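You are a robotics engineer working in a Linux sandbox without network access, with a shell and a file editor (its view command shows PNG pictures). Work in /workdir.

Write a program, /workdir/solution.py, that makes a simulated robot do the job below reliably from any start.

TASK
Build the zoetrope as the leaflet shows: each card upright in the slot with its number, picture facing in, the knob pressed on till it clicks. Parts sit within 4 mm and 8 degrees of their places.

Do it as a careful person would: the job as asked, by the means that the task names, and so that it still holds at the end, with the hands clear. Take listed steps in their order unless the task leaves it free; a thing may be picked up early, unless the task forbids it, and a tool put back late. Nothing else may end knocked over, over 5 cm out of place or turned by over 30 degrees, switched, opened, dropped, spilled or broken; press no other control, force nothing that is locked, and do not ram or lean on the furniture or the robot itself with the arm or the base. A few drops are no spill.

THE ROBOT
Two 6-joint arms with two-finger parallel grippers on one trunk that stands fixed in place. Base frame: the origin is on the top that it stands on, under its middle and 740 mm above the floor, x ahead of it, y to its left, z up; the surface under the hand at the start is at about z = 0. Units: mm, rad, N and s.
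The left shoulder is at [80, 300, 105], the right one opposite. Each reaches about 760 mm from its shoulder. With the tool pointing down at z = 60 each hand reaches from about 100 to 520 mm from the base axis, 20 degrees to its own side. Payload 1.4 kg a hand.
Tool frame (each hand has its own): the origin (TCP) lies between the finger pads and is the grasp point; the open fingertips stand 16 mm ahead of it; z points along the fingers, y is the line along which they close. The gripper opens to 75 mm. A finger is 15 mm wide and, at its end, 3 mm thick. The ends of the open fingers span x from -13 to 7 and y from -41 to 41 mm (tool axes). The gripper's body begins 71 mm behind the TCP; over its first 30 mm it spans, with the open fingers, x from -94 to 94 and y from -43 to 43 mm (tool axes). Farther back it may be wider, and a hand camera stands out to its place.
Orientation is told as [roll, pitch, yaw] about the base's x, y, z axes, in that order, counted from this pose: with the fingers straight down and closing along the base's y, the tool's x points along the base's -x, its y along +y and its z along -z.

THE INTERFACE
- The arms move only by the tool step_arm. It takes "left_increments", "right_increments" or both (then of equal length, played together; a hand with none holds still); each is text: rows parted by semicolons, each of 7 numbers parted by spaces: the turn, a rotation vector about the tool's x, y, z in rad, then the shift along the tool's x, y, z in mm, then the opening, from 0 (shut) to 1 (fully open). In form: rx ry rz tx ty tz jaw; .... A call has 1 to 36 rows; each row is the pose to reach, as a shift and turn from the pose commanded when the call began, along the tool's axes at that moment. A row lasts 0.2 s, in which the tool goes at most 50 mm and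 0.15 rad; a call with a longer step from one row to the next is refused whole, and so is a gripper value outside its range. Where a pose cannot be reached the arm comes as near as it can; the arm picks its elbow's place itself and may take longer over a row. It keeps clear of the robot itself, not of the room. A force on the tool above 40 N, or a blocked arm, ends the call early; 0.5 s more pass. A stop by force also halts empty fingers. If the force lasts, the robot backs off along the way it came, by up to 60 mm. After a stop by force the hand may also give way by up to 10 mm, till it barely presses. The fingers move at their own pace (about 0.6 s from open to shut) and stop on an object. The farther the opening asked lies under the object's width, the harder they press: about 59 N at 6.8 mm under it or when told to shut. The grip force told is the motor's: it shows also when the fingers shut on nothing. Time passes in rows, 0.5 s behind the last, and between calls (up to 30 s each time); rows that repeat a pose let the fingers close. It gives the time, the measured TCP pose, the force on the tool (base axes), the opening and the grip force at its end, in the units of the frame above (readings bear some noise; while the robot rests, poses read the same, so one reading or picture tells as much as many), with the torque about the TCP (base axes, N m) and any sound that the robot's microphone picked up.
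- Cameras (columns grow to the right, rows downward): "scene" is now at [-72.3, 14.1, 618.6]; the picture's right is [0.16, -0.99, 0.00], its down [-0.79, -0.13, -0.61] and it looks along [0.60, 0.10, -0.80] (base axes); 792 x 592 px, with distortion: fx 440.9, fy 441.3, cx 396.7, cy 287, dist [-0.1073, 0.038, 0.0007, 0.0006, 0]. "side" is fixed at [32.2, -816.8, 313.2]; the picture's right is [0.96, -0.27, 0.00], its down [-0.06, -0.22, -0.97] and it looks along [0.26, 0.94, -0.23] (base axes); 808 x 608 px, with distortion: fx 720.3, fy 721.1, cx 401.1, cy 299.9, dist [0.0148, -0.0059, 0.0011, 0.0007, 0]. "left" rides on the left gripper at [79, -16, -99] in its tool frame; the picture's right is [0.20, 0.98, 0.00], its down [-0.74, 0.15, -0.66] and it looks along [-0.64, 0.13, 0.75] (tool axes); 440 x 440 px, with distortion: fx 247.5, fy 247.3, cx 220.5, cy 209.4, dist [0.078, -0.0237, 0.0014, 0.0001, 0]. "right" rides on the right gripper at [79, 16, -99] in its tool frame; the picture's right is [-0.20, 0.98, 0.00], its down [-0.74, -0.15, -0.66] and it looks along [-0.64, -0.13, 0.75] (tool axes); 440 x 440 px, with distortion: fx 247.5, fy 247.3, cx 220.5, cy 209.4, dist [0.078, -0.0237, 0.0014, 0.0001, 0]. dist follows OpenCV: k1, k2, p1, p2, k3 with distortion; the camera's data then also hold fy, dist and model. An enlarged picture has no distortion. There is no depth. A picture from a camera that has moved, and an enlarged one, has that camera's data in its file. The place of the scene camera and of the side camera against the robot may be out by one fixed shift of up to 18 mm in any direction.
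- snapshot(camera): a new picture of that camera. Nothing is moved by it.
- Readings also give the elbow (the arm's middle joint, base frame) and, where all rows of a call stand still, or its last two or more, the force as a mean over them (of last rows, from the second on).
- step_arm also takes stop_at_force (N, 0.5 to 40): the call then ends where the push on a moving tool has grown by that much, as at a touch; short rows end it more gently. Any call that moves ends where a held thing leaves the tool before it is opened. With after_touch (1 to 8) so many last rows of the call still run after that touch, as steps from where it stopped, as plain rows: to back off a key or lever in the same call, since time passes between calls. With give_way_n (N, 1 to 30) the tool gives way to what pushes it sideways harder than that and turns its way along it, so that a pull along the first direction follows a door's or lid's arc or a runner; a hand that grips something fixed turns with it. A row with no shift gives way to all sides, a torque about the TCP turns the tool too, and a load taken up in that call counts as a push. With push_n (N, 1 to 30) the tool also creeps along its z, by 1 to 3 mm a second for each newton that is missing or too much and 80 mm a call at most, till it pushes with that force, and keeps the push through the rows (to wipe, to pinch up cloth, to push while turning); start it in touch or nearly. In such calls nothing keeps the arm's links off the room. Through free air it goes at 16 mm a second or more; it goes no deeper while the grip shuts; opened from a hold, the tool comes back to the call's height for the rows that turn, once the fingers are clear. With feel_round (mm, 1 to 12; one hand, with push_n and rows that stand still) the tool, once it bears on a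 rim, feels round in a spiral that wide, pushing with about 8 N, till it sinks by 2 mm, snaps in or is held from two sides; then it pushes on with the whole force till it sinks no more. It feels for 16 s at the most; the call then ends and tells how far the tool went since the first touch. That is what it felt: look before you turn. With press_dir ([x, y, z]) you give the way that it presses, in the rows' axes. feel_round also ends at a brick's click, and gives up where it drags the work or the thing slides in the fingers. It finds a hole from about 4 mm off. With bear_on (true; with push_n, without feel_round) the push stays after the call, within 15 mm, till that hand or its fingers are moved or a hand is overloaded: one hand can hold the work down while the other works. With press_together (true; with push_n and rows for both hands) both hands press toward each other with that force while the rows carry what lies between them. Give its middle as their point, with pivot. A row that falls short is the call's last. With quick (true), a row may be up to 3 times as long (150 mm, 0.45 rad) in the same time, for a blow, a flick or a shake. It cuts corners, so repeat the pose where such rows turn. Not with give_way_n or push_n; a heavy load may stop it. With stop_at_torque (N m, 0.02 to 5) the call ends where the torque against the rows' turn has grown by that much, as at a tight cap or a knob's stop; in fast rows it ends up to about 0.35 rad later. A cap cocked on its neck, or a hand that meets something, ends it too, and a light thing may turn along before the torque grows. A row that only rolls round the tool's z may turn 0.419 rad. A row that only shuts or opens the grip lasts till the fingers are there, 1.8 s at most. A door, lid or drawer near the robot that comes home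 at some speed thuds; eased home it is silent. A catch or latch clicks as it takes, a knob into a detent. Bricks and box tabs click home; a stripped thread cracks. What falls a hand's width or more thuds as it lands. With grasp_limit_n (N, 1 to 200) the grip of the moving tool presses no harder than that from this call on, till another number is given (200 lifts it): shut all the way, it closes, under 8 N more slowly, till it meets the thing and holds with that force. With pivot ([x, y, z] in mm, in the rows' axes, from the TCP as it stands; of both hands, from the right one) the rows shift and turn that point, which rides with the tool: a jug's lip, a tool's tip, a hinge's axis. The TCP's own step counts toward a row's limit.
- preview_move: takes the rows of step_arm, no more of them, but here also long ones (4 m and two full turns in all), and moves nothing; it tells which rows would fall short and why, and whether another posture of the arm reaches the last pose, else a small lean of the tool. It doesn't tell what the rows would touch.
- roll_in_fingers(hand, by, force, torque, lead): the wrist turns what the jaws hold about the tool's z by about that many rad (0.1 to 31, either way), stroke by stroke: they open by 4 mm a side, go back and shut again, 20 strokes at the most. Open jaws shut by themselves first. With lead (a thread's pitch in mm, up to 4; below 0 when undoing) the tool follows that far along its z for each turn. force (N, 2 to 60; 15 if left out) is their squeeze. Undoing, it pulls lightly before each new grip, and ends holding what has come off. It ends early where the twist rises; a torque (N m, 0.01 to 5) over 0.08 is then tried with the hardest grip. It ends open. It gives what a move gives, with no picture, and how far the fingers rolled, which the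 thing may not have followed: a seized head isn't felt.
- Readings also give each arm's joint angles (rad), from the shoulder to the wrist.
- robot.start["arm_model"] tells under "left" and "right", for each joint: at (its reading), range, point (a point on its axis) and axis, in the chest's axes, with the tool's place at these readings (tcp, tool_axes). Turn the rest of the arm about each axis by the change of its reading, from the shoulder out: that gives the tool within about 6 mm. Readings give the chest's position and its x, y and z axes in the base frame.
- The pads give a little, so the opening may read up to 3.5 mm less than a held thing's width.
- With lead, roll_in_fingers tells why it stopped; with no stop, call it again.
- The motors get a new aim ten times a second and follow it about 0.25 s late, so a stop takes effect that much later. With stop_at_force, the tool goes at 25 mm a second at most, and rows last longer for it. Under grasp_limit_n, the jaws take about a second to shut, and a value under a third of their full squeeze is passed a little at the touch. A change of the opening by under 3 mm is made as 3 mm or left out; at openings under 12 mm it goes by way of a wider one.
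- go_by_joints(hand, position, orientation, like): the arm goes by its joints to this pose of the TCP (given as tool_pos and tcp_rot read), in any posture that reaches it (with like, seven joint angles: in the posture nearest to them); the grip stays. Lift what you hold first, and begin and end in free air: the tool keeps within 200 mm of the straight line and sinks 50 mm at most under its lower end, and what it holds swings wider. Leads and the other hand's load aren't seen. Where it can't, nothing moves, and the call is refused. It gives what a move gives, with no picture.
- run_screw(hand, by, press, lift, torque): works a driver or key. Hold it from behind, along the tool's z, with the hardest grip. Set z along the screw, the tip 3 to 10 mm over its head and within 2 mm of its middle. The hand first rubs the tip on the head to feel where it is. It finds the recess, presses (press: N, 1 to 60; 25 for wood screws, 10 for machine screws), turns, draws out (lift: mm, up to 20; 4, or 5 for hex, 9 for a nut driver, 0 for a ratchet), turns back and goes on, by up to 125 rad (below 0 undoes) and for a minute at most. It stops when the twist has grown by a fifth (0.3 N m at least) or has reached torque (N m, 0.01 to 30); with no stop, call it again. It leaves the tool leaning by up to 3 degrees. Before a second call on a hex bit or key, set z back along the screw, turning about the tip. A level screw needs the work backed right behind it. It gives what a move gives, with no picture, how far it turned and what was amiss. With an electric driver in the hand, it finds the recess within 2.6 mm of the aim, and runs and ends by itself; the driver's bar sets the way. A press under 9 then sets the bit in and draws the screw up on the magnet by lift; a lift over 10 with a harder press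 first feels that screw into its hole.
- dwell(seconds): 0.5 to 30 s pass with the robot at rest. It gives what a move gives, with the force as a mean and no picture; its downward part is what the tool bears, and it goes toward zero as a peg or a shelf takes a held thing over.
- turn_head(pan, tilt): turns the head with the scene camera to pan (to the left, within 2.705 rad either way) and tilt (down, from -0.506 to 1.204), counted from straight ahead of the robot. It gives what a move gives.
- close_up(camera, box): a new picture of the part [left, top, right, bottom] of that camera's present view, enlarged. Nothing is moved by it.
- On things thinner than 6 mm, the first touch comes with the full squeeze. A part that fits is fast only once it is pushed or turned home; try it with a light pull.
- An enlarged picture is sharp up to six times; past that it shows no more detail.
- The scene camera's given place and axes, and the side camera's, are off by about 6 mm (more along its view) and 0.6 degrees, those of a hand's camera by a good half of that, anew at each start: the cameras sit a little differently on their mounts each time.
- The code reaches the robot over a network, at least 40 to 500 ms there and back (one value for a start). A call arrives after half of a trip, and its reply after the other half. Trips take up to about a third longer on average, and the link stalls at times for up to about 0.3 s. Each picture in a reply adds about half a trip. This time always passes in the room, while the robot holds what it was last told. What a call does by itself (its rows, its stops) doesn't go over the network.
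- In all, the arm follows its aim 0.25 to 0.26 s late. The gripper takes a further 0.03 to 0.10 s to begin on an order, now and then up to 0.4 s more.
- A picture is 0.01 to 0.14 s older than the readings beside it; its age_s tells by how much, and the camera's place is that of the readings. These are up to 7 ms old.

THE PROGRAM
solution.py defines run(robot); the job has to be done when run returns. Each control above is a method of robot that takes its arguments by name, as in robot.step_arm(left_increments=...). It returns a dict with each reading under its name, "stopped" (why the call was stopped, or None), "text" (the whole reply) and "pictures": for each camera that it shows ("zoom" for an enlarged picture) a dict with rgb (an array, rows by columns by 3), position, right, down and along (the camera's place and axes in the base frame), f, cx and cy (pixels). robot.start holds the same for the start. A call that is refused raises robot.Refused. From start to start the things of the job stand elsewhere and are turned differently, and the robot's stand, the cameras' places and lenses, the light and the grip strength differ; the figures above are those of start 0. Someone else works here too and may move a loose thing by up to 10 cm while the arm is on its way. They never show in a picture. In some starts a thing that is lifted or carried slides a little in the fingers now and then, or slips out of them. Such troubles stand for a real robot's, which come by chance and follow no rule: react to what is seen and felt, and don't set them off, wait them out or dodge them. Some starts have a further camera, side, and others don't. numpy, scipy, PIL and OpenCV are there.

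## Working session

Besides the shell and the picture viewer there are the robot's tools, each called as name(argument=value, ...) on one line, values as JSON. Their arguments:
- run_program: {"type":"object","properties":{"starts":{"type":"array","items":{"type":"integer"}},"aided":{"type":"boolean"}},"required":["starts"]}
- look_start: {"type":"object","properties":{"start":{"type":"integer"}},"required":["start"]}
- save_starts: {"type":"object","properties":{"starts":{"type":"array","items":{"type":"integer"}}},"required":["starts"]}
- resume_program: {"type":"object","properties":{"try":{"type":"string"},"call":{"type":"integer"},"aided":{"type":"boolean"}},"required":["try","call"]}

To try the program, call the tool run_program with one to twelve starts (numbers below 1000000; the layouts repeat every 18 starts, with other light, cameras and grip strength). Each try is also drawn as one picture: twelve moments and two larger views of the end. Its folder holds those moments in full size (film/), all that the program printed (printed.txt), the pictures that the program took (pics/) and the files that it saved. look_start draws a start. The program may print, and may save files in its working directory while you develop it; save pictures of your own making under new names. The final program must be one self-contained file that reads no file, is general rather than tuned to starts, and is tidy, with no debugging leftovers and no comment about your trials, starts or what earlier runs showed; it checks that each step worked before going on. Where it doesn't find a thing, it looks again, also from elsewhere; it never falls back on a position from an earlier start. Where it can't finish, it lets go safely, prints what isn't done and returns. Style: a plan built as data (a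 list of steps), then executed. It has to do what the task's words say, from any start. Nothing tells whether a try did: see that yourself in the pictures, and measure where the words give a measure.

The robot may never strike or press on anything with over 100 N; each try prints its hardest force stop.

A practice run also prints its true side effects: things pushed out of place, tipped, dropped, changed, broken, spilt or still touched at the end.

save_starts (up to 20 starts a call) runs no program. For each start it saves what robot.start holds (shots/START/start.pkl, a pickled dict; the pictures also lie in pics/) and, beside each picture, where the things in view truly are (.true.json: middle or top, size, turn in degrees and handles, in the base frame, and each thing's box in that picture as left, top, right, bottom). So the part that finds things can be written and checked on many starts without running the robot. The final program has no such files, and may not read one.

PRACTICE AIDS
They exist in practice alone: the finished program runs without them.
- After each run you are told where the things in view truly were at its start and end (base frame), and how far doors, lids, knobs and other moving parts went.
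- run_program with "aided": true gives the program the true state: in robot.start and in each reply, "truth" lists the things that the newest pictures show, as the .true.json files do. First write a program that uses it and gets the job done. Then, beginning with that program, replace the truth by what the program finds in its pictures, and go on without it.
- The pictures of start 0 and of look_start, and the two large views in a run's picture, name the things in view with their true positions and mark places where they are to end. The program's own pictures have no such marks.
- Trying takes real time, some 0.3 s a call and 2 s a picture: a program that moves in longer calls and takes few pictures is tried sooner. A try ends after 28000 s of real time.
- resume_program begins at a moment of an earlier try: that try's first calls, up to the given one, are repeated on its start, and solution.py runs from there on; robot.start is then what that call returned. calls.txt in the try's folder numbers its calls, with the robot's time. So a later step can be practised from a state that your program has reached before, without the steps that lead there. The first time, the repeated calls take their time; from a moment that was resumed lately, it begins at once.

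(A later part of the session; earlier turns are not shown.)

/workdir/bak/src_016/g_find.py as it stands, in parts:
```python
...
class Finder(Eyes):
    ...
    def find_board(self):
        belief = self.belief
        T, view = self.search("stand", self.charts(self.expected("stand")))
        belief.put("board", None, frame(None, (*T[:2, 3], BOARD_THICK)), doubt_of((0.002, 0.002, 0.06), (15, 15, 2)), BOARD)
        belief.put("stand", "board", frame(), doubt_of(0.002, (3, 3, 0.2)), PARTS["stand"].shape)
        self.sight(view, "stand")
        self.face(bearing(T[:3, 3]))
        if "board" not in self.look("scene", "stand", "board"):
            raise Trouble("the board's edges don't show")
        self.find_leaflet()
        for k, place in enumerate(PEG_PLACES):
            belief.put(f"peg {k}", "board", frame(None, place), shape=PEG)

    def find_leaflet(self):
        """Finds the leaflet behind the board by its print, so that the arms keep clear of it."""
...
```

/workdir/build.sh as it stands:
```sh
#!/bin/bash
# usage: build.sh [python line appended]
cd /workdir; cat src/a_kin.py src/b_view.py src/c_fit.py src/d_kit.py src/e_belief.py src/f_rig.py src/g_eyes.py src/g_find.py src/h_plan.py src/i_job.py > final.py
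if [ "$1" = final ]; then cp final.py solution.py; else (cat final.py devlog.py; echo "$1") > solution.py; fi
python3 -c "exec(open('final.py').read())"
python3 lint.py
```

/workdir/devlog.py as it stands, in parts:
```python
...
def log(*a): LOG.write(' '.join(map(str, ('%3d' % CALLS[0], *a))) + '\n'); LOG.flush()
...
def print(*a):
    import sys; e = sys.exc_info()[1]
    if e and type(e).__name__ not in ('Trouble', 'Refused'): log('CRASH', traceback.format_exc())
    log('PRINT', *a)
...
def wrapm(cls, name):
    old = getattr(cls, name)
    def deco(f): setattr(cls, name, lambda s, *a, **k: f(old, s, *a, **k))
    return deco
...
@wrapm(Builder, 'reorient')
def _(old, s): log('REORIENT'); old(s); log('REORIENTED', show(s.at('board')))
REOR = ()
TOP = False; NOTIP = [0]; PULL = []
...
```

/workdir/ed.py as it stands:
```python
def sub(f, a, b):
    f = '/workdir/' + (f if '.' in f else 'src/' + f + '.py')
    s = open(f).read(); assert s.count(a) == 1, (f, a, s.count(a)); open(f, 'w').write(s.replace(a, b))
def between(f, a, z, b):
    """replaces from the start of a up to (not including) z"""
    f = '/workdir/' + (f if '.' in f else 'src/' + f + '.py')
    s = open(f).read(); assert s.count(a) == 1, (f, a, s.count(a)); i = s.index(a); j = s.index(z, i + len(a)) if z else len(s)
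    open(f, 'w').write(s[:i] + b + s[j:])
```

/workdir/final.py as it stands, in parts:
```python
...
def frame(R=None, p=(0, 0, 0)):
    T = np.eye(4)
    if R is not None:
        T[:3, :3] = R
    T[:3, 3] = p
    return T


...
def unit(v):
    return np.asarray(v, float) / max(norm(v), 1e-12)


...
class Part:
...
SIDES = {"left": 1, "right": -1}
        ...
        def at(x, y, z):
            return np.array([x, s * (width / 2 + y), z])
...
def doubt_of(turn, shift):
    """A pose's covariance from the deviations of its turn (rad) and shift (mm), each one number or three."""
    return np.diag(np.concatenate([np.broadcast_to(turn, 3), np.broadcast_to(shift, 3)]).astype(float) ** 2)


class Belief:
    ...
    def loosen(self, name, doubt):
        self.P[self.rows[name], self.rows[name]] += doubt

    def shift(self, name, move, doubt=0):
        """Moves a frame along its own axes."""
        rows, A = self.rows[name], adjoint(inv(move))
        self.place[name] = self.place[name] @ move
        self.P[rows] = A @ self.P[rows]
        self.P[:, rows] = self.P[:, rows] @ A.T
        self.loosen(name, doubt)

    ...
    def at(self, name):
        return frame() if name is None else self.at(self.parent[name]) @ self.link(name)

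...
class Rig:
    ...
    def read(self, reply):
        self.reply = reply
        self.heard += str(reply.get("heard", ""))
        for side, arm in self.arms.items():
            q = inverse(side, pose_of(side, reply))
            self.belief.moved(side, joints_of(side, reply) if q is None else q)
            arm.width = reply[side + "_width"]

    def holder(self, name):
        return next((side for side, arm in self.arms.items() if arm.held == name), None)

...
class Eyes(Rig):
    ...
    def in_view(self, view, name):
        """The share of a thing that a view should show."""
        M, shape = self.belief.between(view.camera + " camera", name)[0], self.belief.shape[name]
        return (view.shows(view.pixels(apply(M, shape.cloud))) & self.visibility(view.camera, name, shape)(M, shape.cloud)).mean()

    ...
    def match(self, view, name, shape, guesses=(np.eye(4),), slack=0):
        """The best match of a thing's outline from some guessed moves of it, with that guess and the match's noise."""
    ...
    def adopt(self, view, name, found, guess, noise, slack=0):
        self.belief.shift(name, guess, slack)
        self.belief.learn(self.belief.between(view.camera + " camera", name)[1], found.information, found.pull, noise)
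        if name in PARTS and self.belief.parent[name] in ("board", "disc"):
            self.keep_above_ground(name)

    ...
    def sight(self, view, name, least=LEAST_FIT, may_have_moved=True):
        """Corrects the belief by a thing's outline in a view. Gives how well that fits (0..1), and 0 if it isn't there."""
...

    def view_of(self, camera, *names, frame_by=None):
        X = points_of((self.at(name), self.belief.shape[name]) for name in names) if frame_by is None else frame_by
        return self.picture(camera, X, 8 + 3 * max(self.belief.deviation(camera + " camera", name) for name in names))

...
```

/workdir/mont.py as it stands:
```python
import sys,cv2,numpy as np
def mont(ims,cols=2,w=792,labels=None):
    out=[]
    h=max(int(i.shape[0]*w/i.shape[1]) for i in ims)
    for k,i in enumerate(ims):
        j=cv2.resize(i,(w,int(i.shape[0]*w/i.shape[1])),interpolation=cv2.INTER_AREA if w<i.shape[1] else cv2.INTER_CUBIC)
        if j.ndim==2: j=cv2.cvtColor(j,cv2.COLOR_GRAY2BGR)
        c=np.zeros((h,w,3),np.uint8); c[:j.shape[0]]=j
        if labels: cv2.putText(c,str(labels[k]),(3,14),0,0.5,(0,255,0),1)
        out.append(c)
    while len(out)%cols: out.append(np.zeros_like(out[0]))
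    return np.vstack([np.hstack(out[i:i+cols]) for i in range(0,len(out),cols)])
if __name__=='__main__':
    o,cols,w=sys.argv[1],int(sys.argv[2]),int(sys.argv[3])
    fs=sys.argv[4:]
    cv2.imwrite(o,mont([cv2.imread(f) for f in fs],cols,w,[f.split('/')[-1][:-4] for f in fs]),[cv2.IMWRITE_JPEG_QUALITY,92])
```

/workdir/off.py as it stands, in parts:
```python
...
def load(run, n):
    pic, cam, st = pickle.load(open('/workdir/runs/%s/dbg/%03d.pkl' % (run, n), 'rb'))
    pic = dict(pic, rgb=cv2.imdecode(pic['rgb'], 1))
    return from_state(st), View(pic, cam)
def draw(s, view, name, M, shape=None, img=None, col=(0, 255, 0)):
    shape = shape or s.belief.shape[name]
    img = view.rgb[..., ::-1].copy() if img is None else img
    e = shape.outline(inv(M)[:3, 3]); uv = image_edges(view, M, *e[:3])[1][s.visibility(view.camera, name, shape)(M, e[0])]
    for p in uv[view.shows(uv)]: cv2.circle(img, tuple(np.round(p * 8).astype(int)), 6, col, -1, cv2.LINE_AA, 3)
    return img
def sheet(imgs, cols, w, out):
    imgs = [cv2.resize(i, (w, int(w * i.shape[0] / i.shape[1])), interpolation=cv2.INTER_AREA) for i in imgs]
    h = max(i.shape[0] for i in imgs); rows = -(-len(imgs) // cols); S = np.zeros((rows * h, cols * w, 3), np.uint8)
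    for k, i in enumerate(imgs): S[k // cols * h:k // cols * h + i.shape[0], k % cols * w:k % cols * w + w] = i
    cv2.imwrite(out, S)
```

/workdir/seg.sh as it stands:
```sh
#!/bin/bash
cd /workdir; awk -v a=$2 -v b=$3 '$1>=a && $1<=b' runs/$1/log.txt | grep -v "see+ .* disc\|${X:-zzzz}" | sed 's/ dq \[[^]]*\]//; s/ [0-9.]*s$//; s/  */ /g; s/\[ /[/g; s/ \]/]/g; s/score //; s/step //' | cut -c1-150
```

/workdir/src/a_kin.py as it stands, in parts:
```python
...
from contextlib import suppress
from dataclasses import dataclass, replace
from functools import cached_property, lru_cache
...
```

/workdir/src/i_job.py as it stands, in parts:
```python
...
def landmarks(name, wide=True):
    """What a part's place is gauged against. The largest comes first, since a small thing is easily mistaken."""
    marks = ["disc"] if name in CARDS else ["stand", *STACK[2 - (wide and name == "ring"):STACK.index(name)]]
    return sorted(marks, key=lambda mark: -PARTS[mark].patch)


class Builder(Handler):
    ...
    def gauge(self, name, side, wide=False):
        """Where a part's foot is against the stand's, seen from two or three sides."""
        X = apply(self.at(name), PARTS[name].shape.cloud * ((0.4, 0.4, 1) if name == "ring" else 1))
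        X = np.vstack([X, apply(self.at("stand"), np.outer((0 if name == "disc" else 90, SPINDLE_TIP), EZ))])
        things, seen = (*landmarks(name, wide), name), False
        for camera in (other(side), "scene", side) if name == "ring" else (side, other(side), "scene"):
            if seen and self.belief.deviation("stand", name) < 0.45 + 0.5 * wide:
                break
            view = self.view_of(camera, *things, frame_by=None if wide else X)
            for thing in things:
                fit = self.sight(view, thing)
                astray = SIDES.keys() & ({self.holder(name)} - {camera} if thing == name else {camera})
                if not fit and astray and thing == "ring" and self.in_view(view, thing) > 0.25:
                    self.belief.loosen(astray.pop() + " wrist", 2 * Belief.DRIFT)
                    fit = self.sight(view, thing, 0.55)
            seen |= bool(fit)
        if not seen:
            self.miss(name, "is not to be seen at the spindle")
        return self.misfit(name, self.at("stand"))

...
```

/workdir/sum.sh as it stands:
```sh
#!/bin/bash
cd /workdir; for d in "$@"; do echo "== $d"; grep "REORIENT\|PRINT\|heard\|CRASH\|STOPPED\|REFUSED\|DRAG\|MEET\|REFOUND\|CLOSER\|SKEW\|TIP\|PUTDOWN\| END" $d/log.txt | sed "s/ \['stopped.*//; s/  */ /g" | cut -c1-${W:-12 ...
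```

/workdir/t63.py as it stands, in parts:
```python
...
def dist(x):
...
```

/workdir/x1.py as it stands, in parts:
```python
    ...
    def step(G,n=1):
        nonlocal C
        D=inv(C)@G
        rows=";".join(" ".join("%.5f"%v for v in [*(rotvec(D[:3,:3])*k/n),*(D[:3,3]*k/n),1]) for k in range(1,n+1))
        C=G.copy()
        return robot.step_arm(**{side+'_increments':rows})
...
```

View /workdir/v/m.png

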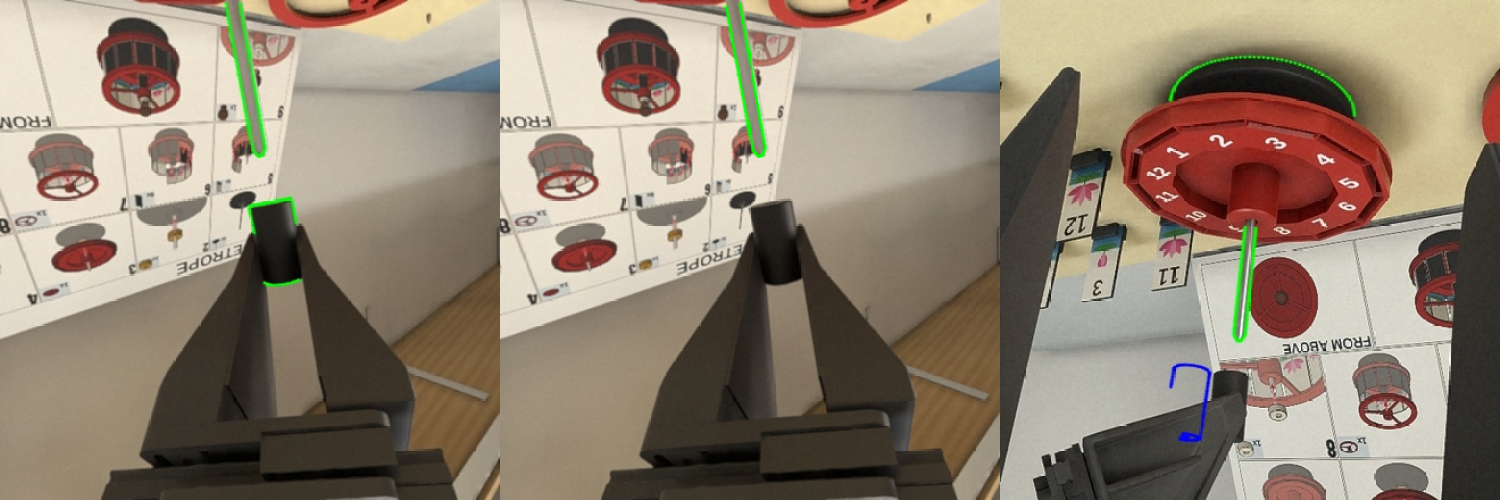

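```bash
cd /workdir && cat > t2.py <<'E'
import re, glob, numpy as np, pickle, collections
rows=[]; devs=collections.defaultdict(list); own=[]
for f in sorted(glob.glob('runs/03[3-9]*/log.txt')):
    if '035_start7457' in f: continue
    cur=None; held=False
    for l in open(f):
        m = re.match(r'\s*(\d+) PICK (collar|disc|sleeve|ring|washer|knob) (\w+) ', l)
        if m: cur=[m.group(2), m.group(3), 0]; held=False
        if 'in hand' in l and cur: held=True
        if held and (' grip ' in l or 'PRINT' in l or 'PUTDOWN' in l): cur=None; held=False
        if not held: continue
        m = re.match(r'\s*(\d+)\s+rel (\w+) \[([^\]]*)\].* ([\d.]+)$', l)
        if m: devs[cur[0], min(cur[2],1)].append((float(m.group(4)), f.split('/')[1], m.group(1))); cur[2]+=1
        m = re.match(r'\s*(\d+)\s+see (\w+) (.+?) (score ([\d.]+)/([\d.-]+) n (\d+) sur ([\d.]+) step \[([^\]]*)\]|nothing)', l)
        if m and m.group(3)==cur[0] and m.group(2)!=cur[1]:
            rows.append((f.split('/')[1], int(m.group(1)), m.group(2), m.group(3), float(m.group(5) or 0), int(m.group(7) or 0), float(m.group(8) or 0), cur[2]))
        if m and m.group(3)=='stand' and m.group(2)==cur[1] and m.group(5):
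            own.append((float(m.group(8)), f.split('/')[1], int(m.group(1)), cur[0], m.group(5), m.group(9)))
pickle.dump(rows, open('v/watch.pkl','wb'))
for kind in ('collar','disc','sleeve','ring','washer','knob'):
    for cam in ('hand','scene'):
        r=[x for x in rows if x[3]==kind and (x[2]=='scene')==(cam=='scene')]
        if r: print(kind, cam, len(r), 'unseen', sum(x[4]<0.3 for x in r), 'with n>40:', sum(x[4]<0.3 and x[5]>40 for x in r), np.percentile([x[4] for x in r],[3,10,50]).round(2), 'sur', np.percentile([x[6] for x in r],[90,99]).round(0))
    d=sorted(devs[kind,1]); print('   dev', np.percentile([x[0] for x in d],[50,90,99]), d[-2:])
print([x[:6] for x in rows if x[4]<0.3 and x[5]>40][:30])
print(*sorted(own)[-8:], sep='\n')
E
python3 t2.py
```

```text
collar hand 198 unseen 0 with n>40: 0 [0.66 0.74 0.84] sur [ 8. 16.]
collar scene 14 unseen 3 with n>40: 0 [0.   0.   0.78] sur [ 6. 14.]
   dev [0.33 0.42 0.57] [(0.72, '034_start82', '101'), (0.76, '034_start82', '97')]
disc hand 223 unseen 0 with n>40: 0 [0.39 0.42 0.48] sur [ 3. 10.]
disc scene 114 unseen 0 with n>40: 0 [0.66 0.67 0.72] sur [3. 6.]
   dev [0.39 0.46 0.52] [(0.52, '035_start4111', '85'), (0.57, '034_start78', '89')]
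sleeve hand 198 unseen 4 with n>40: 4 [0.54 0.71 0.92] sur [ 6. 18.]
sleeve scene 4 unseen 4 with n>40: 0 [0.   0.   0.02] sur [5. 7.]
   dev [0.29   0.39   1.1288] [(1.16, '037_start101', '150'), (1.5, '037_start101', '146')]
ring hand 175 unseen 0 with n>40: 0 [0.79 0.82 0.85] sur [2. 5.]
ring scene 150 unseen 0 with n>40: 0 [0.6  0.65 0.71] sur [ 4. 13.]
   dev [0.4  0.44 0.45] [(0.45, '037_start606', '593'), (0.45, '037_start909', '589')]
washer hand 139 unseen 16 with n>40: 0 [0.   0.   0.67] sur [ 7. 11.]
washer scene 20 unseen 2 with n>40: 0 [0.   0.58 0.72] sur [3. 5.]
   dev [0.3  0.43 0.48] [(0.48, '037_start505', '560'), (1.98, '033_start63', '619')]
knob hand 142 unseen 1 with n>40: 0 [0.74 0.77 0.84] sur [ 2. 19.]
knob scene 9 unseen 1 with n>40: 0 [0.2  0.67 0.89] sur [4. 9.]
   dev [0.26   0.39   0.4456] [(0.45, '037_start101', '716'), (0.52, '037_start202', '641')]
[('037_start101', 141, 'left', 'sleeve', 0.02, 111), ('037_start101', 145, 'left', 'sleeve', 0.05, 73), ('037_start101', 149, 'left', 'sleeve', 0.03, 48), ('037_start101', 153, 'left', 'sleeve', 0.09, 71)]
(16.0, '034_start86', 133, 'sleeve', '0.89', '6.2 1.3 0.9')
(16.0, '037_start101', 55, 'collar', '0.82', '-1.   1.3  0.2')
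(17.0, '033_start74', 57, 'collar', '0.81', ' 1.3 -1.3  0.4')
(17.4, '034_start81', 61, 'collar', '0.84', '-0.8  0.8 -1. ')
(20.0, '033_start74', 60, 'collar', '0.82', ' 1.2 -1.1  0.1')
(30.8, '035_start4111', 55, 'collar', '0.87', '-1.   1.5 -0.6')
(33.5, '034_start89', 60, 'collar', '0.87', ' 0.7 -1.7  0. ')
(36.2, '037_start101', 140, 'sleeve', '0.78', '23.  20.  -0.2')
```

```bash
cd /workdir && cat > e.py <<'E'
exec(open('ed.py').read())
between('i_job', '''                if not fit and astray and thing == "ring" and''', '            seen |= bool(fit)', '''                if not fit and suspect and thing in (name, "ring") and self.in_view(view, thing) > 0.2:
                    fit = self.sight_again(view, thing, suspect.pop())
''')
sub('i_job', 'astray = SIDES.keys() &', 'suspect = SIDES.keys() &')
sub('g_eyes', '''    def view_of(self''', '''    def sight_again(self, view, name, side):
        """As `sight`, for a thing that didn't show, allowing that an arm is much farther off than was thought."""
        doubts = self.belief.P.copy()
        self.belief.loosen(side + " wrist", doubt_of(0.01, 10))
        found, *rest = self.match(view, name, self.belief.shape[name])
        if found and found.count > 40 and min(found.merit, found.closure) > 0.55:
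            self.adopt(view, name, found, *rest)
            return found.score
        self.belief.P = doubts
        return 0.0

    def view_of(self''')
sub('devlog.py', "REOR = ()", """@wrapm(Eyes, 'sight_again')
def _(old, s, view, name, side): v = old(s, view, name, side); log('AGAIN', view.camera, name, side, v); return v
REOR = ()""")
sub('sum.sh', 'REORIENT', r'AGAIN\|REORIENT')
E
python3 e.py; ./build.sh ""; cat > t6.py <<'E'
exec(open('/workdir/off.py').read())
for n in (141,142,145,149,153):
    s, view = load('037_start101', n)
    s.sight(view,'stand'); iv=s.in_view(view,'sleeve')
    print(n, '%.2f'%iv, s.sight_again(view,'sleeve','right'), s.belief.between('stand','sleeve')[0][:3,3])
import random
rows=pickle.load(open('v/watch.pkl','rb')); random.seed(1); random.shuffle(rows); rng=np.random.default_rng(0)
for kind in ('collar','disc','sleeve','ring','washer','knob'):
    res=[]
    for r in [r for r in rows if r[3]==kind and r[7]==0 and r[0]!='037_start101'][:22]:
        out=[]
        for d in (0,1):
            s, view = load(r[0], r[1]); side=s.holder(kind)
            if not side: break
            for m in landmarks(kind): s.sight(view,m)
            if d: s.belief.shift(side+' wrist', frame(None, s.at(side)[:3,:3].T @ unit(rng.normal(size=3)*(1,1,.2))*20))
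            fit=s.sight(view,kind); tag='' if not fit or not d else '!'
            if not fit and s.in_view(view,kind)>0.2: fit=s.sight_again(view,kind,side)
            out.append(s.belief.between('stand',kind)[0][:3,3])
        else: res.append('%.0f'%math.dist(*out)+tag if fit else '-')
    print(kind,*res)
E
python3 t6.py
```

```text
unused: [] lines 2704 longest 152
141 0.62 0.0 [-22.6 -16.6 159.8]
142 0.15 0.0 [-22.6 -16.6 159.8]
145 0.60 0.0 [  0.8  -0.2 141.6]
149 0.46 0.0 [  0.5  -0.2 129.2]
153 0.50 0.0 [-1.8  0.9 97.9]Traceback (most recent call last):
  File "/workdir/t6.py", line 13, in <module>
    s, view = load(r[0], r[1]); side=s.holder(kind)
              ~~~~^^^^^^^^^^^^
  File "<string>", line 16, in load
FileNotFoundError: [Errno 2] No such file or directory: '/workdir/runs/033_start74/dbg/052.pkl'
```

```bash
cd /workdir && cat > t10.py <<'E'
exec(open('/workdir/off.py').read())
imgs=[]
for n in (141,145,149):
  for sig in (10,14):
    s, view = load('037_start101', n)
    s.sight(view,'stand'); s.belief.loosen('right wrist', doubt_of(0.01,sig))
    f=s.match(view,'sleeve',s.belief.shape['sleeve'])[0]
    print(n, sig, f and (round(f.score,2), round(f.closure,2), f.count, round(f.surprise), s.at('sleeve')[:3,:3]@f.step[3:]))
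    if f: imgs.append(draw(s,view,'sleeve',f.M))
sheet(imgs,3,450,'v/m.png')
E
python3 t10.py
```

```text
141 10 (np.float32(0.47), np.float64(0.41), 165, 11, array([23.5, 13.7, -2.1]))
141 14 (np.float32(0.47), np.float64(0.41), 165, 8, array([23.8, 13.6, -2.2]))
145 10 (np.float32(0.42), np.float64(0.39), 165, 15, array([21.5, 14.6, -1.5]))
145 14 (np.float32(0.42), np.float64(0.39), 165, 12, array([21.7, 14.5, -1.6]))
149 10 (np.float32(0.39), np.float64(0.37), 166, 15, array([21.6, 14.5, -1.9]))
149 14 (np.float32(0.39), np.float64(0.37), 165, 12, array([21.7, 14.4, -2. ]))
```

View /workdir/v/m.png

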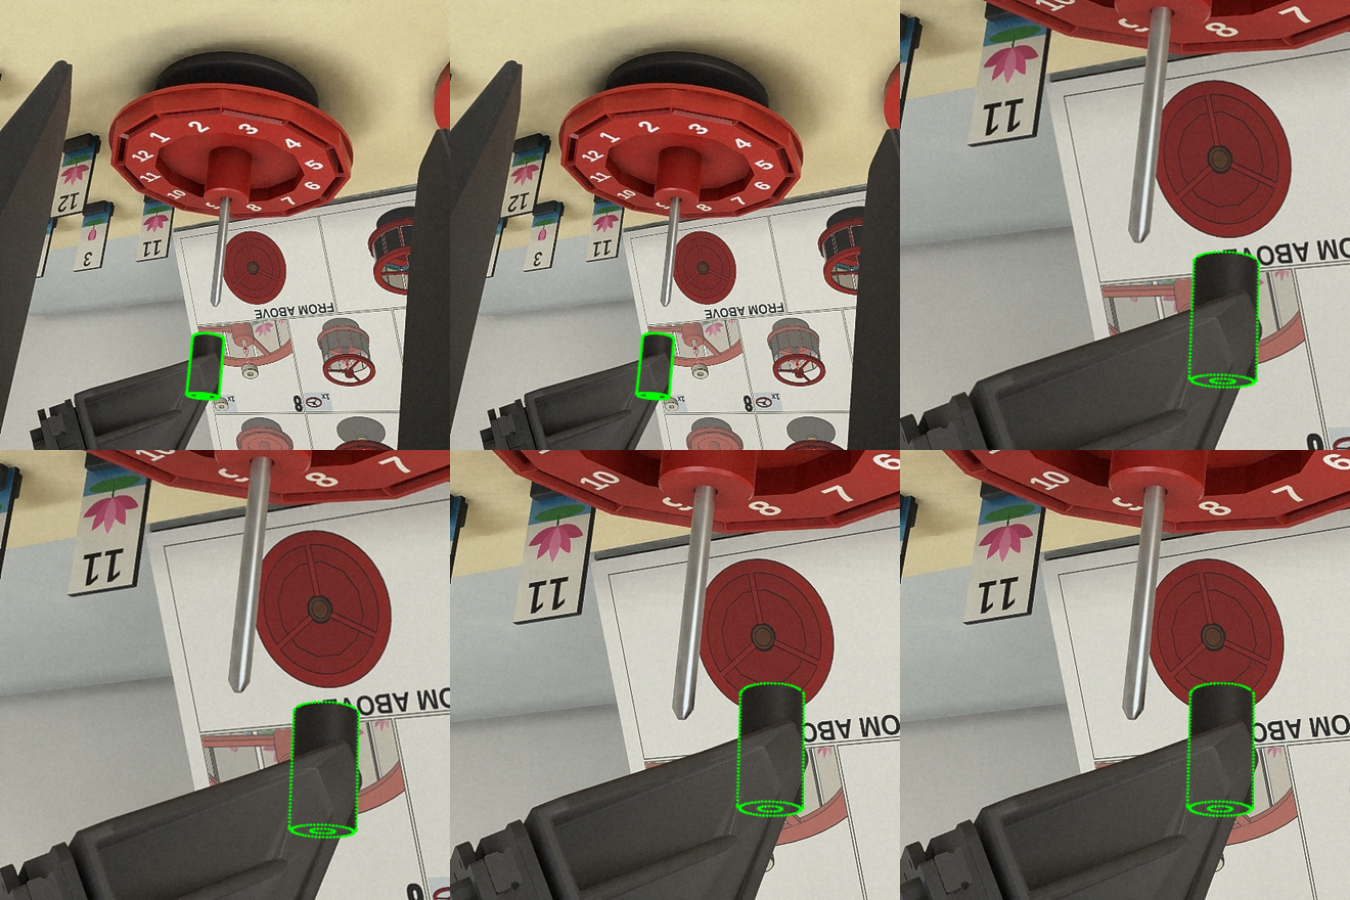

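```bash
cd /workdir && sed -n '/^import\|^from/p' src/a_kin.py && cat > e.py <<'E'
exec(open('ed.py').read())
between('g_eyes', '        doubts = self.belief.P.copy()', '    def view_of', '''        belief = self.belief
        before = deepcopy((belief.P, belief.place, belief.offsets))
        belief.loosen(side + " wrist", doubt_of(0.01, 10))
        found, *rest = self.match(view, name, belief.shape[name])
        if found:
            self.adopt(view, name, found, *rest)
            found = self.match(view, name, belief.shape[name])[0]       # now that the fingers hide what they truly do
        if found and found.count > 40 and min(found.merit, found.closure) > 0.58:
            return found.score
        belief.P, belief.place, belief.offsets = before
        return 0.0

''')
sub('a_kin', 'from dataclasses', 'from copy import deepcopy\nfrom dataclasses')
E
python3 e.py; ./build.sh ""; sed -i "s/and r\[0\]!='037_start101'/and r[0]!='037_start101' and r[0]>='034'/" t6.py; python3 t6.py
```

```text
import math
from contextlib import suppress
from dataclasses import dataclass, replace
from functools import cached_property, lru_cache
from itertools import chain, cycle, product
import numpy as np
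import cv2
from scipy.spatial import ConvexHull, cKDTree
from scipy.spatial.transform import Rotation
unused: [] lines 2708 longest 152
141 0.62 0.8651444 [  0.1  -2.4 157.9]
142 0.15 0.0 [-22.6 -16.6 159.8]
145 0.60 0.84887296 [ 21.7  14.9 140.3]
149 0.46 0.80926484 [ 21.6  14.7 127.5]
153 0.50 0.0 [-1.8  0.9 97.9]
collar 6 - 2 1 2 18! 0 - 7 3 20! 7 2 8 4 10 4 1 5 10 7 4
disc - - 1 3! - - - - 1 - 1 0 0 - - 2 - - - 0 1 -
sleeve 8 5 0 2 5 1 2 15 5 9 1 4 6 4 8 4 0 3 7 16! 5 5
ring 2 2 0! 4! 3! 0 0 3! 1 0 1 0 1 2! 0 2 - 2! 1 1 8! 2
washer - - - - - - - - - - - - - - - 21! - - - - - -
knob 6 6 9 2 8 3 4 6 1 5 2 3 2 2 5 2 3 7! 2 9 5 1
```

```bash
cd /workdir && ./seg.sh 037_start303 236 281 | grep -v " see" | cut -c1-125; echo; ./seg.sh 035_start32964 375 428 | grep -v " see" | cut -c1-125
```

```text
236 drive right by [-0.8 -0.4 0.6] short [-0. -0.5 -0.2] F [1.0, 4.0, 1.0] w 2.2
239 rel card 4 [-0.6 0.1 12.6] r[-0.1 -0.1 1.4] 1.46
240 drive right by [-0.5 -0.4 -12.2] short [-4.7 1.6 -6.1] F [-0.3, 0.6, 5.9] w 2.2
243 rel card 4 [-2.7 -0.5 9.6] r[0.6 0.8 -2.6] 2.83
244 drive right by [0.2 -2.3 3.1] short [-0.9 -0.8 -0.1] F [2.5, 5.2, 0.9] w 2.2
247 rel card 4 [-1.7 -1. 10.3] r[-1.6 1.9 0.9] 2.27
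248 drive right by [-0.5 0.3 2.1] short [-0.2 -0.1 -0.1] F [-1.1, -4.5, -1.3] w 2.2
251 rel card 4 [-1.1 0.7 12.8] r[-1.1 1.6 -0.3] 2.08
252 drive right by [-1.6 1.3 -12.5] short [-3.7 2.5 -6.1] F [0.0, -1.1, 7.4] w 2.2
255 rel card 4 [-0.1 0.4 8.] r[0.2 -0.5 -2.1] 2.06
256 drive right by [-0.5 -0.3 -7.4] short [-4.4 2.3 -7.1] F [-1.5, 3.1, 10.9] w 2.2
259 rel card 4 [1.8 -4.4 11.7] r[4.2 -3.1 -7.5] 2.72
260 drive right by [7.7 -2.9 1.6] short [-0.4 0.5 -1.3] F [1.8, 3.9, 1.9] w 2.2
263 rel card 4 [2.8 5.7 9.1] r[3. -2. 0.3] 2.49
264 drive right by [-2.4 1.3 4.1] short [-1.5 -1.3 -0.9] F [-2.1, -4.8, -1.8] w 2.2
267 rel card 4 [-2.2 1.1 13.6] r[-0.2 1.4 0.2] 2.26
268 drive right by [-1.4 -0.5 -1.] short [0.1 0.9 -0.1] F [-2.9, -5.5, -2.3] w 2.2
271 rel card 4 [-0.1 -6.4 14.8] r[-1. 0.8 0.1] 1.77
272 drive right by [5.5 -0.6 -2.1] short [0.4 0.9 0.6] F [-2.8, -3.6, -0.3] w 2.2
275 rel card 4 [0.5 -1.7 12.3] r[-0.3 -0. -0.1] 2.04
276 drive right by [1.5 0.2 0.4] short [-0.4 -0.1 0.3] F [-0.3, 1.0, 1.4] w 2.2
279 rel card 4 [0.2 5.7 10.6] r[1.9 -0.1 -6.4] 1.73
279 PRINT stand card 4 in its slot: the card 4 is not over its slot
280 drive right by [0.1 -0.5 35.] short [0.6 0.1 0.1] F [-4.1, -5.4, -3.1] w 2.2

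375 drive right by [16. 16.6 -16.4] short [-0.4 -0. 0.1] F [-4.0, -1.7, -1.8] w 2.1
378 rel card 8 [0.2 1.8 12.5] r[0.7 0.1 0.5] 0.65
379 drive right by [-0.6 1. 0.2] short [0.3 1.2 0.5] F [-0.1, 0.7, -1.2] w 2.1
382 rel card 8 [0.2 -1.3 12.1] r[-0.8 -0.2 -0.6] 0.69
383 drive right by [0.4 -0.3 0.6] short [0.6 -0.1 0.9] F [3.6, 0.6, 1.6] w 2.1
386 rel card 8 [0.8 -0.6 11.9] r[-0.5 0. -0.5] 0.71
387 drive right by [0.6 0.5 -11.4] short [0.6 -0.8 -3.1] F [2.8, 0.8, 12.3] w 2.3
390 rel card 8 [-0.3 0.5 5.3] r[0.8 -0.8 1.5] 0.73
391 drive right by [-0.5 -1. -4.8] short [1.2 -1.3 -4.5] F [-1.4, -1.3, 15.8] w 2.3
394 rel card 8 [-0.5 0.4 5.8] r[0.3 0. 2.1] 0.75
395 drive right by [-0.4 -0.5 6.9] short [0.1 -0.2 0.2] F [1.1, 1.2, -1.3] w 2.1
398 rel card 8 [-0. -0.8 10.1] r[-0.9 0.8 0.] 0.79
399 drive right by [0.5 0.8 -9.6] short [0.9 -0.7 -5.1] F [1.4, -1.7, 16.5] w 2.1
402 rel card 8 [0. -0.4 7.4] r[-0.1 -0.2 0.2] 0.47
403 drive right by [0.1 -0.2 -6.9] short [1.3 -0.7 -5.7] F [-0.9, -1.0, 18.7] w 2.1
406 rel card 8 [-0.3 -0.5 7.] r[0.1 0.3 0.9] 0.46
407 drive right by [0.4 -0.6 5.7] short [0.7 -0. -0.4] F [-4.4, -0.4, -2.4] w 2.1
410 rel card 8 [0.3 -1.2 11.] r[-0.6 0.7 -0.2] 0.45
411 drive right by [1.1 0.1 1.6] short [0.6 0.2 0.4] F [-3.7, -1.5, -2.2] w 2.1
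414 rel card 8 [1.3 0.8 11.8] r[-0.3 0.1 -0.3] 0.45
415 drive right by [0.2 1.7 0.9] short [-0.1 0.3 0.1] F [0.2, -0.8, -0.7] w 2.1
418 rel card 8 [0.4 0. 12.3] r[-0.1 0.1 0.2] 0.45
419 drive right by [0.3 0.4 -11.8] short [0.9 -0.2 -3.] F [-2.4, -2.2, 10.4] w 2.1
422 rel card 8 [0.1 -0.5 5.2] r[0.5 -0.5 0.2] 0.45
423 drive right by [0.4 -0.9 -4.7] short [0.6 -0. -3.9] F [-2.9, -0.8, 17.5] w 2.1
426 rel card 8 [-0.1 -0.5 5.4] r[0.5 -0.2 0.4] 0.45
426 PRINT stand card 8 in its slot: the card 8 doesn't go into its slot
427 drive right by [0.2 -0.2 35.] short [0.6 -0.3 -0.] F [1.8, -0.1, -0.6] w 2.1
```

```bash
cd /workdir && ./seg.sh 037_start303 218 243 | grep  " see\|PICK\|drive left" | cut -c1-125; ./seg.sh 035_start32964 360 374 | grep "PICK\|in hand\|card 8" | cut -c1-130;  ./seg.sh 035_start32964 404 406;  python3 mont.py v/m.png 3 480 runs/037_start303/dbg/{241,242,243}.jpg runs/035_start32964/dbg/{404,405,406}.jpg
```

```text
219 see scene disc 0.61/0.59 n 241 sur 0.3 [-0.1 0. -0.] [-0. -0. -0.2]
219 see left disc 0.49/0.49 n 692 sur 0.2 [-0.8 -1.7 -1.1] [-0. 0.1 -0.1]
219 see right disc 0.57/0.55 n 630 sur 1.0 [2.7 -1. -0.7] [-0.4 -0.3 0.4]
219 see left card 4 0.73/0.62 n 131 sur 0.9 [1.6 -2.9 -0.1] [-0.8 -0.5 0.]
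219 see right card 4 0.82/0.63 n 62 sur 1.1 [-0.9 0.8 0.] [0.5 0.3 -0.2]
219 see scene card 4 nothing
223 see scene disc 0.52/0.50 n 109 sur 0.9 [0.5 0.1 -0.4] [-0.1 0.1 0.1]
223 see left disc 0.54/0.54 n 684 sur 0.6 [-0.3 0.5 0.4] [0.1 0.1 -0.1]
223 see right disc 0.62/0.61 n 540 sur 2.0 [1. -1.1 -0.3] [-0.2 0. -0.1]
223 see left card 4 0.76/0.70 n 99 sur 0.2 [0.5 -0.7 -0.2] [-0. 0. 0.1]
223 see scene card 4 nothing
227 see scene disc 0.59/0.57 n 113 sur 0.3 [0. 0.1 -0.1] [-0.1 -0. -0.1]
227 see left disc 0.54/0.54 n 687 sur 0.2 [-0.3 0.4 0.3] [0.1 0. 0.]
227 see right disc 0.61/0.61 n 541 sur 2.4 [0.7 -0.2 0.1] [-0.1 0. 0.1]
227 see left card 4 0.69/0.66 n 101 sur 0.1 [-0.3 0.3 0.1] [-0.1 0.1 0.1]
227 see+ left card 4 0.81/0.77 n 102 sur 2.9 [1. -0.4 0.2] [-1.1 -1.1 2.4]
227 see scene card 4 nothing
231 see scene disc 0.64/0.65 n 102 sur 0.3 [-0. 0.1 -0.1] [-0.1 -0. -0.1]
231 see left disc 0.55/0.55 n 685 sur 0.2 [-0.2 0.3 0.2] [0.1 0. 0.]
231 see right disc 0.61/0.60 n 531 sur 0.6 [-0.4 -0.1 0.3] [-0. 0.1 0.1]
231 see left card 4 0.81/0.72 n 100 sur 5.1 [0.6 0.1 0.1] [-0.6 -0.3 1.1]
231 see scene card 4 nothing
235 see scene disc 0.66/0.65 n 96 sur 0.5 [0. 0.1 -0.2] [-0.1 0.1 -0.1]
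235 see left disc 0.55/0.54 n 686 sur 0.1 [-0.1 0.2 0.1] [0.1 -0. 0.1]
235 see right disc 0.60/0.60 n 525 sur 0.2 [0.2 -0.1 0.2] [0. 0.1 0.]
235 see left card 4 0.74/0.62 n 103 sur 10.4 [-0.4 1.5 0.8] [-0.5 -0.2 1.5]
235 see scene card 4 nothing
239 see scene disc 0.67/0.63 n 87 sur 0.2 [-0.1 0.1 0.] [-0. 0. -0.1]
239 see left disc 0.55/0.55 n 685 sur 0.1 [-0.1 0.2 0.1] [0.1 -0. 0.]
239 see right disc 0.61/0.60 n 527 sur 0.3 [0.1 -0.1 0.3] [0. 0. 0.1]
239 see left card 4 0.77/0.58 n 103 sur 28.4 [-1. 3.3 1.2] [0.1 0. 2.4]
239 see+ left card 4 0.76/0.56 n 104 sur 4.7 [-0. 1.4 -0.2] [1.2 0.6 3.]
239 see scene card 4 nothing
243 see scene disc 0.42/0.24 n 93 sur 4.3 [0.1 0.2 0.5] [0.4 -0.1 -0.8]
243 see left disc 0.57/0.57 n 677 sur 1.9 [0.2 0.1 -0.6] [0.7 0. 0.3]
243 see right disc 0.63/0.63 n 504 sur 3.0 [-0.4 0.6 -1.3] [-0.1 0.1 0.3]
243 see left card 4 0.62/0.42 n 100 sur 18.3 [-0.8 2.1 1.5] [0. 0.3 2.1]
243 see+ left card 4 0.79/0.57 n 99 sur 6.8 [-0.3 2.8 1.1] [2.3 0.5 3.5]
243 see scene card 4 nothing
364 PICK card 8 right cost 9.2 lean 0 at [450. -452.4 10.1] q [-0.3 0.5 1.4 1.2 0. 1.8] to [314.8 -221.7 51.1] [0.2 0.1 1.8 1.3 0.
366 see right card 8 0.85/0.85 n 130 sur 0.5 [-0.1 0.1 -2.1] [0.1 -0.2 -0.1]
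368 see right card 8 0.77/0.72 n 132 sur 0.6 [0.8 0.8 0.2] [0.1 -0.1 0.1]
370 in hand [0.4 -0.4 2.] r[0. -0.1 -0.1]
374 see left card 8 0.87/0.81 n 149 sur 0.7 [-0.1 0.8 0.4] [-1.6 -1.3 1.4]
374 see scene card 8 0.92/0.91 n 91 sur 5.2 [-1.1 0.7 0.4] [0.8 0.1 -0.7]
374 see right card 8 0.79/0.65 n 111 sur 2.9 [0.6 -0.5 -0.9] [0.4 0.2 -0.3]
406 see scene disc 0.66/0.67 n 508 sur 7.1 [-0.1 0.5 0.4] [0.4 -0.3 -1.1]
406 see left disc 0.64/0.64 n 519 sur 5.1 [0.3 -0. -0.1] [0.4 -0.3 -0.]
406 see right disc 0.67/0.66 n 490 sur 1.4 [0.3 -0.1 -0.6] [0.2 -0.2 0.1]
406 see left card 8 0.82/0.78 n 108 sur 2.0 [-0.1 -0.1 0.] [0.3 -0.2 -0.5]
406 see scene card 8 0.79/0.71 n 61 sur 0.9 [0.3 -0.4 -0.4] [-0.2 0.1 0.3]
406 rel card 8 [-0.3 -0.5 7.] r[0.1 0.3 0.9] 0.46
```

View /workdir/v/m.png

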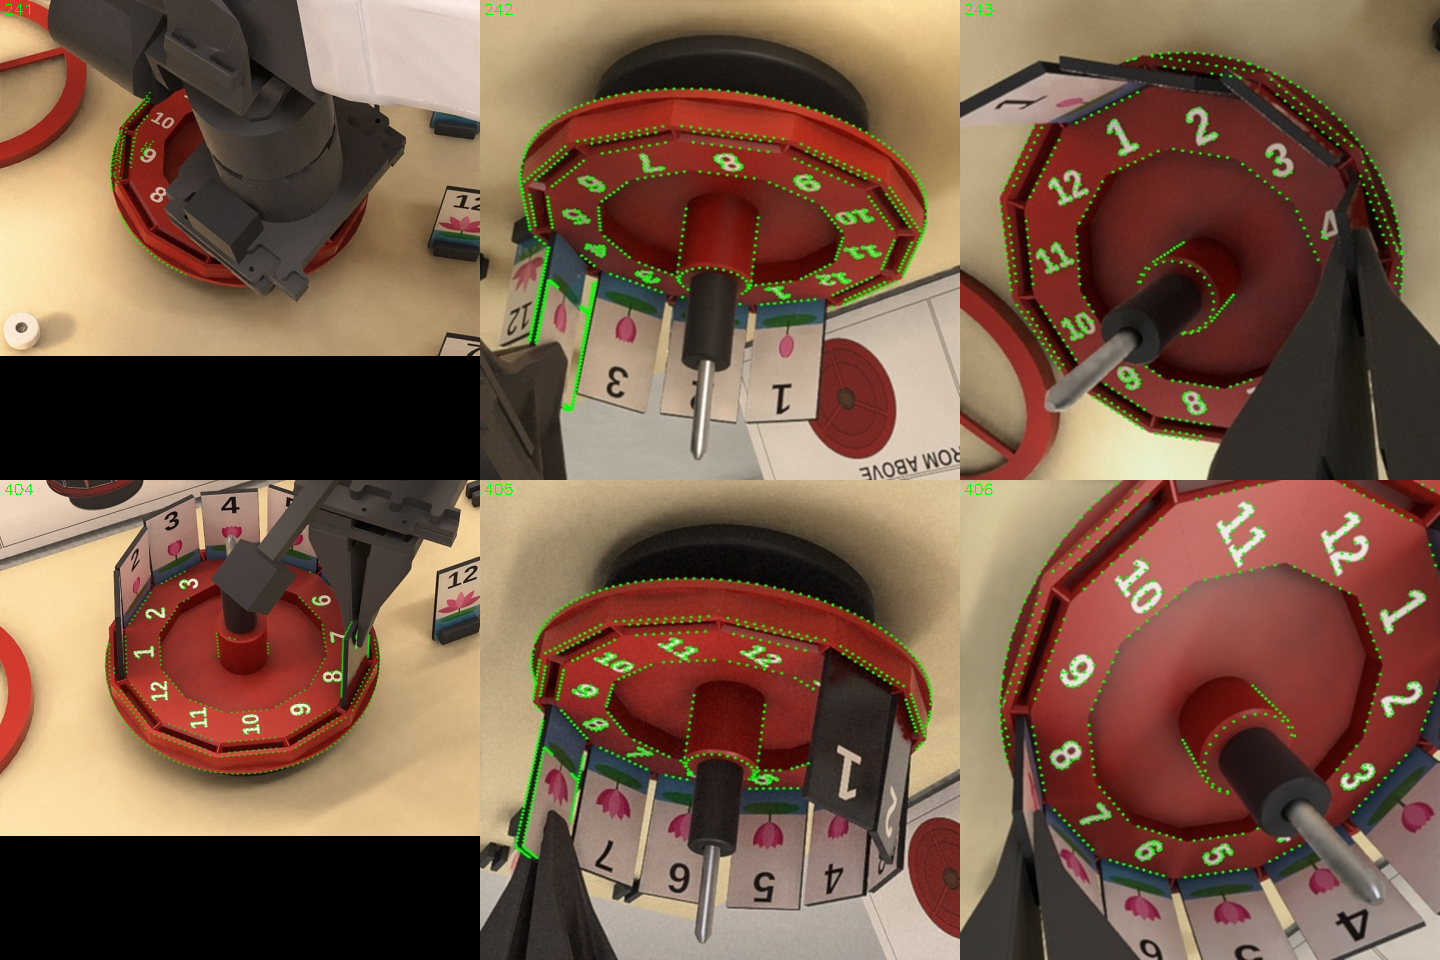

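```bash
cd /workdir && grep -n "^CARD_\|^SLOT\|^DISC_TOP\|^PAD\|^FINGERTIP" src/*.py; sed -n '/^def card_grasps/,/^def [a-z_]*(/p' src/h_plan.py | head -50; grep -n "^def \|    def " src/h_plan.py | tr '\n' ' ' | cut -c1-1500; python3 - <<'E'
import cv2, numpy as np
def crop(n, b):
    im=cv2.imread('/workdir/runs/035_start32964/dbg/%03d.jpg'%n); h,w=im.shape[:2]
    return cv2.resize(im[int(b[1]*h):int(b[3]*h), int(b[0]*w):int(b[2]*w)], (500,600), interpolation=cv2.INTER_CUBIC)
cv2.imwrite('/workdir/v/m.png', np.hstack([crop(385,(0,.35,.45,.9)), crop(389,(0,.35,.45,.9)), crop(390,(0,.35,.45,.9))]))
E
```

```text
src/d_kit.py:7:SLOT_ANGLE, SLOT_RADIUS, SLOT_FLOOR, DISC_TOP, NUMBER_RADIUS = math.pi / 6, 68.1, 3.2, 13.4, 55.0
src/d_kit.py:8:CARD_THICK, CARD_WIDTH, CARD_HEIGHT = 3.0, 32.0, 62.0
src/d_kit.py:47:SLOTS = {name: slot_frame(n) for name, n in zip(CARDS, NUMBERS)}
src/d_kit.py:215:PAD, FINGERTIP = np.array([-0.5, 0.0, 11.5]), block((-6.7, 5.4), [0], [17.2])
def card_grasps(name, side, pose):
    """Grasps of a fallen card. Those of its lower end cost less, since they leave its top free for the other hand."""
    for turn, angle, (height, way) in product(ROUND[6::12], np.radians(range(-90, 91, 15)), ((13, math.pi), (49, 0))):
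        yield Grasp(name, side, turn @ grip_frame(height, way + angle), cost=height / 8)
    s = math.copysign(1, pose[2, 0])
    slope = math.atan2(s * pose[2, 1], s * pose[2, 0])
    rolls = {round(share * slope, 1) for share in (0, 0.5, 1) if abs(share * slope) < 0.7}
    for turn, lean, roll, height in product(ROUND[::12], np.radians(range(-72, 73, 12)), rolls, range(7, 56, 8)):
        tool = spun(roll) @ frame(rot(EY * s * math.pi / 2), EZ * height) @ turn @ grip_frame(0, lean)
        reach = CARD_THICK / 2 + CARD_WIDTH / 2 * abs(math.sin(roll)) + apply(grip_frame(0, lean), FINGERTIP)[:, 2].min()
        cost = 3 + 8 * lean ** 2 + 5 * roll ** 2 + abs(height - 15) / 10 + 3 * (height > 25)
        yield Grasp(name, side, frame(None, -s * reach * spun(roll)[:3, 0]) @ tool, cost=cost)


def upper_points(name, pose):
22:    def width(self): 28:    def by_edges(self): 32:    def opening(self): 36:def cheapest(grasps): 40:def grip_frame(height, lean): 45:def plain_grasps(name, side): 51:def stem_grasps(side): 56:def card_grasps(name, side, pose): 70:def upper_points(name, pose): 79:def nudges_of(name, side): 92:def presses_on(name, side, pose, points): 103:def turned_away(grasp, goal): 109:def free_length(name, tool): 119:    def __init__(self, robot): 123:    def slot(self, name): 126:    def spindle_over(self, point): 131:    def strain(self, side, T, width, cloud): 143:    def rater(self, but=()): 147:        def rate(grasp, pose, rise): 157:    def misgiving(self, hand, T): 161:    def cost_to_take(self, grasp, pose, rate): 167:    def best_goal(self, grasp, goals, rate): 177:    def choose(self, name, goals, start=None, rate=None): 196:    def choose_any(self, name): 203:    def choose_touch(self, name, touches): 211:    def choose_drag(self, name): 220:        def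 room(shift): 234:    def turnings(self, name): 243:    def meeting(self, name, cases): 266:    def free_spots(self, name): 280:    def lying_at(self, name, spot, R=np.eye(3)): 284:    def detour(self, name, goals): 298:    def watch_from(self, side, point, busy): 307:        def cost(T): 
```

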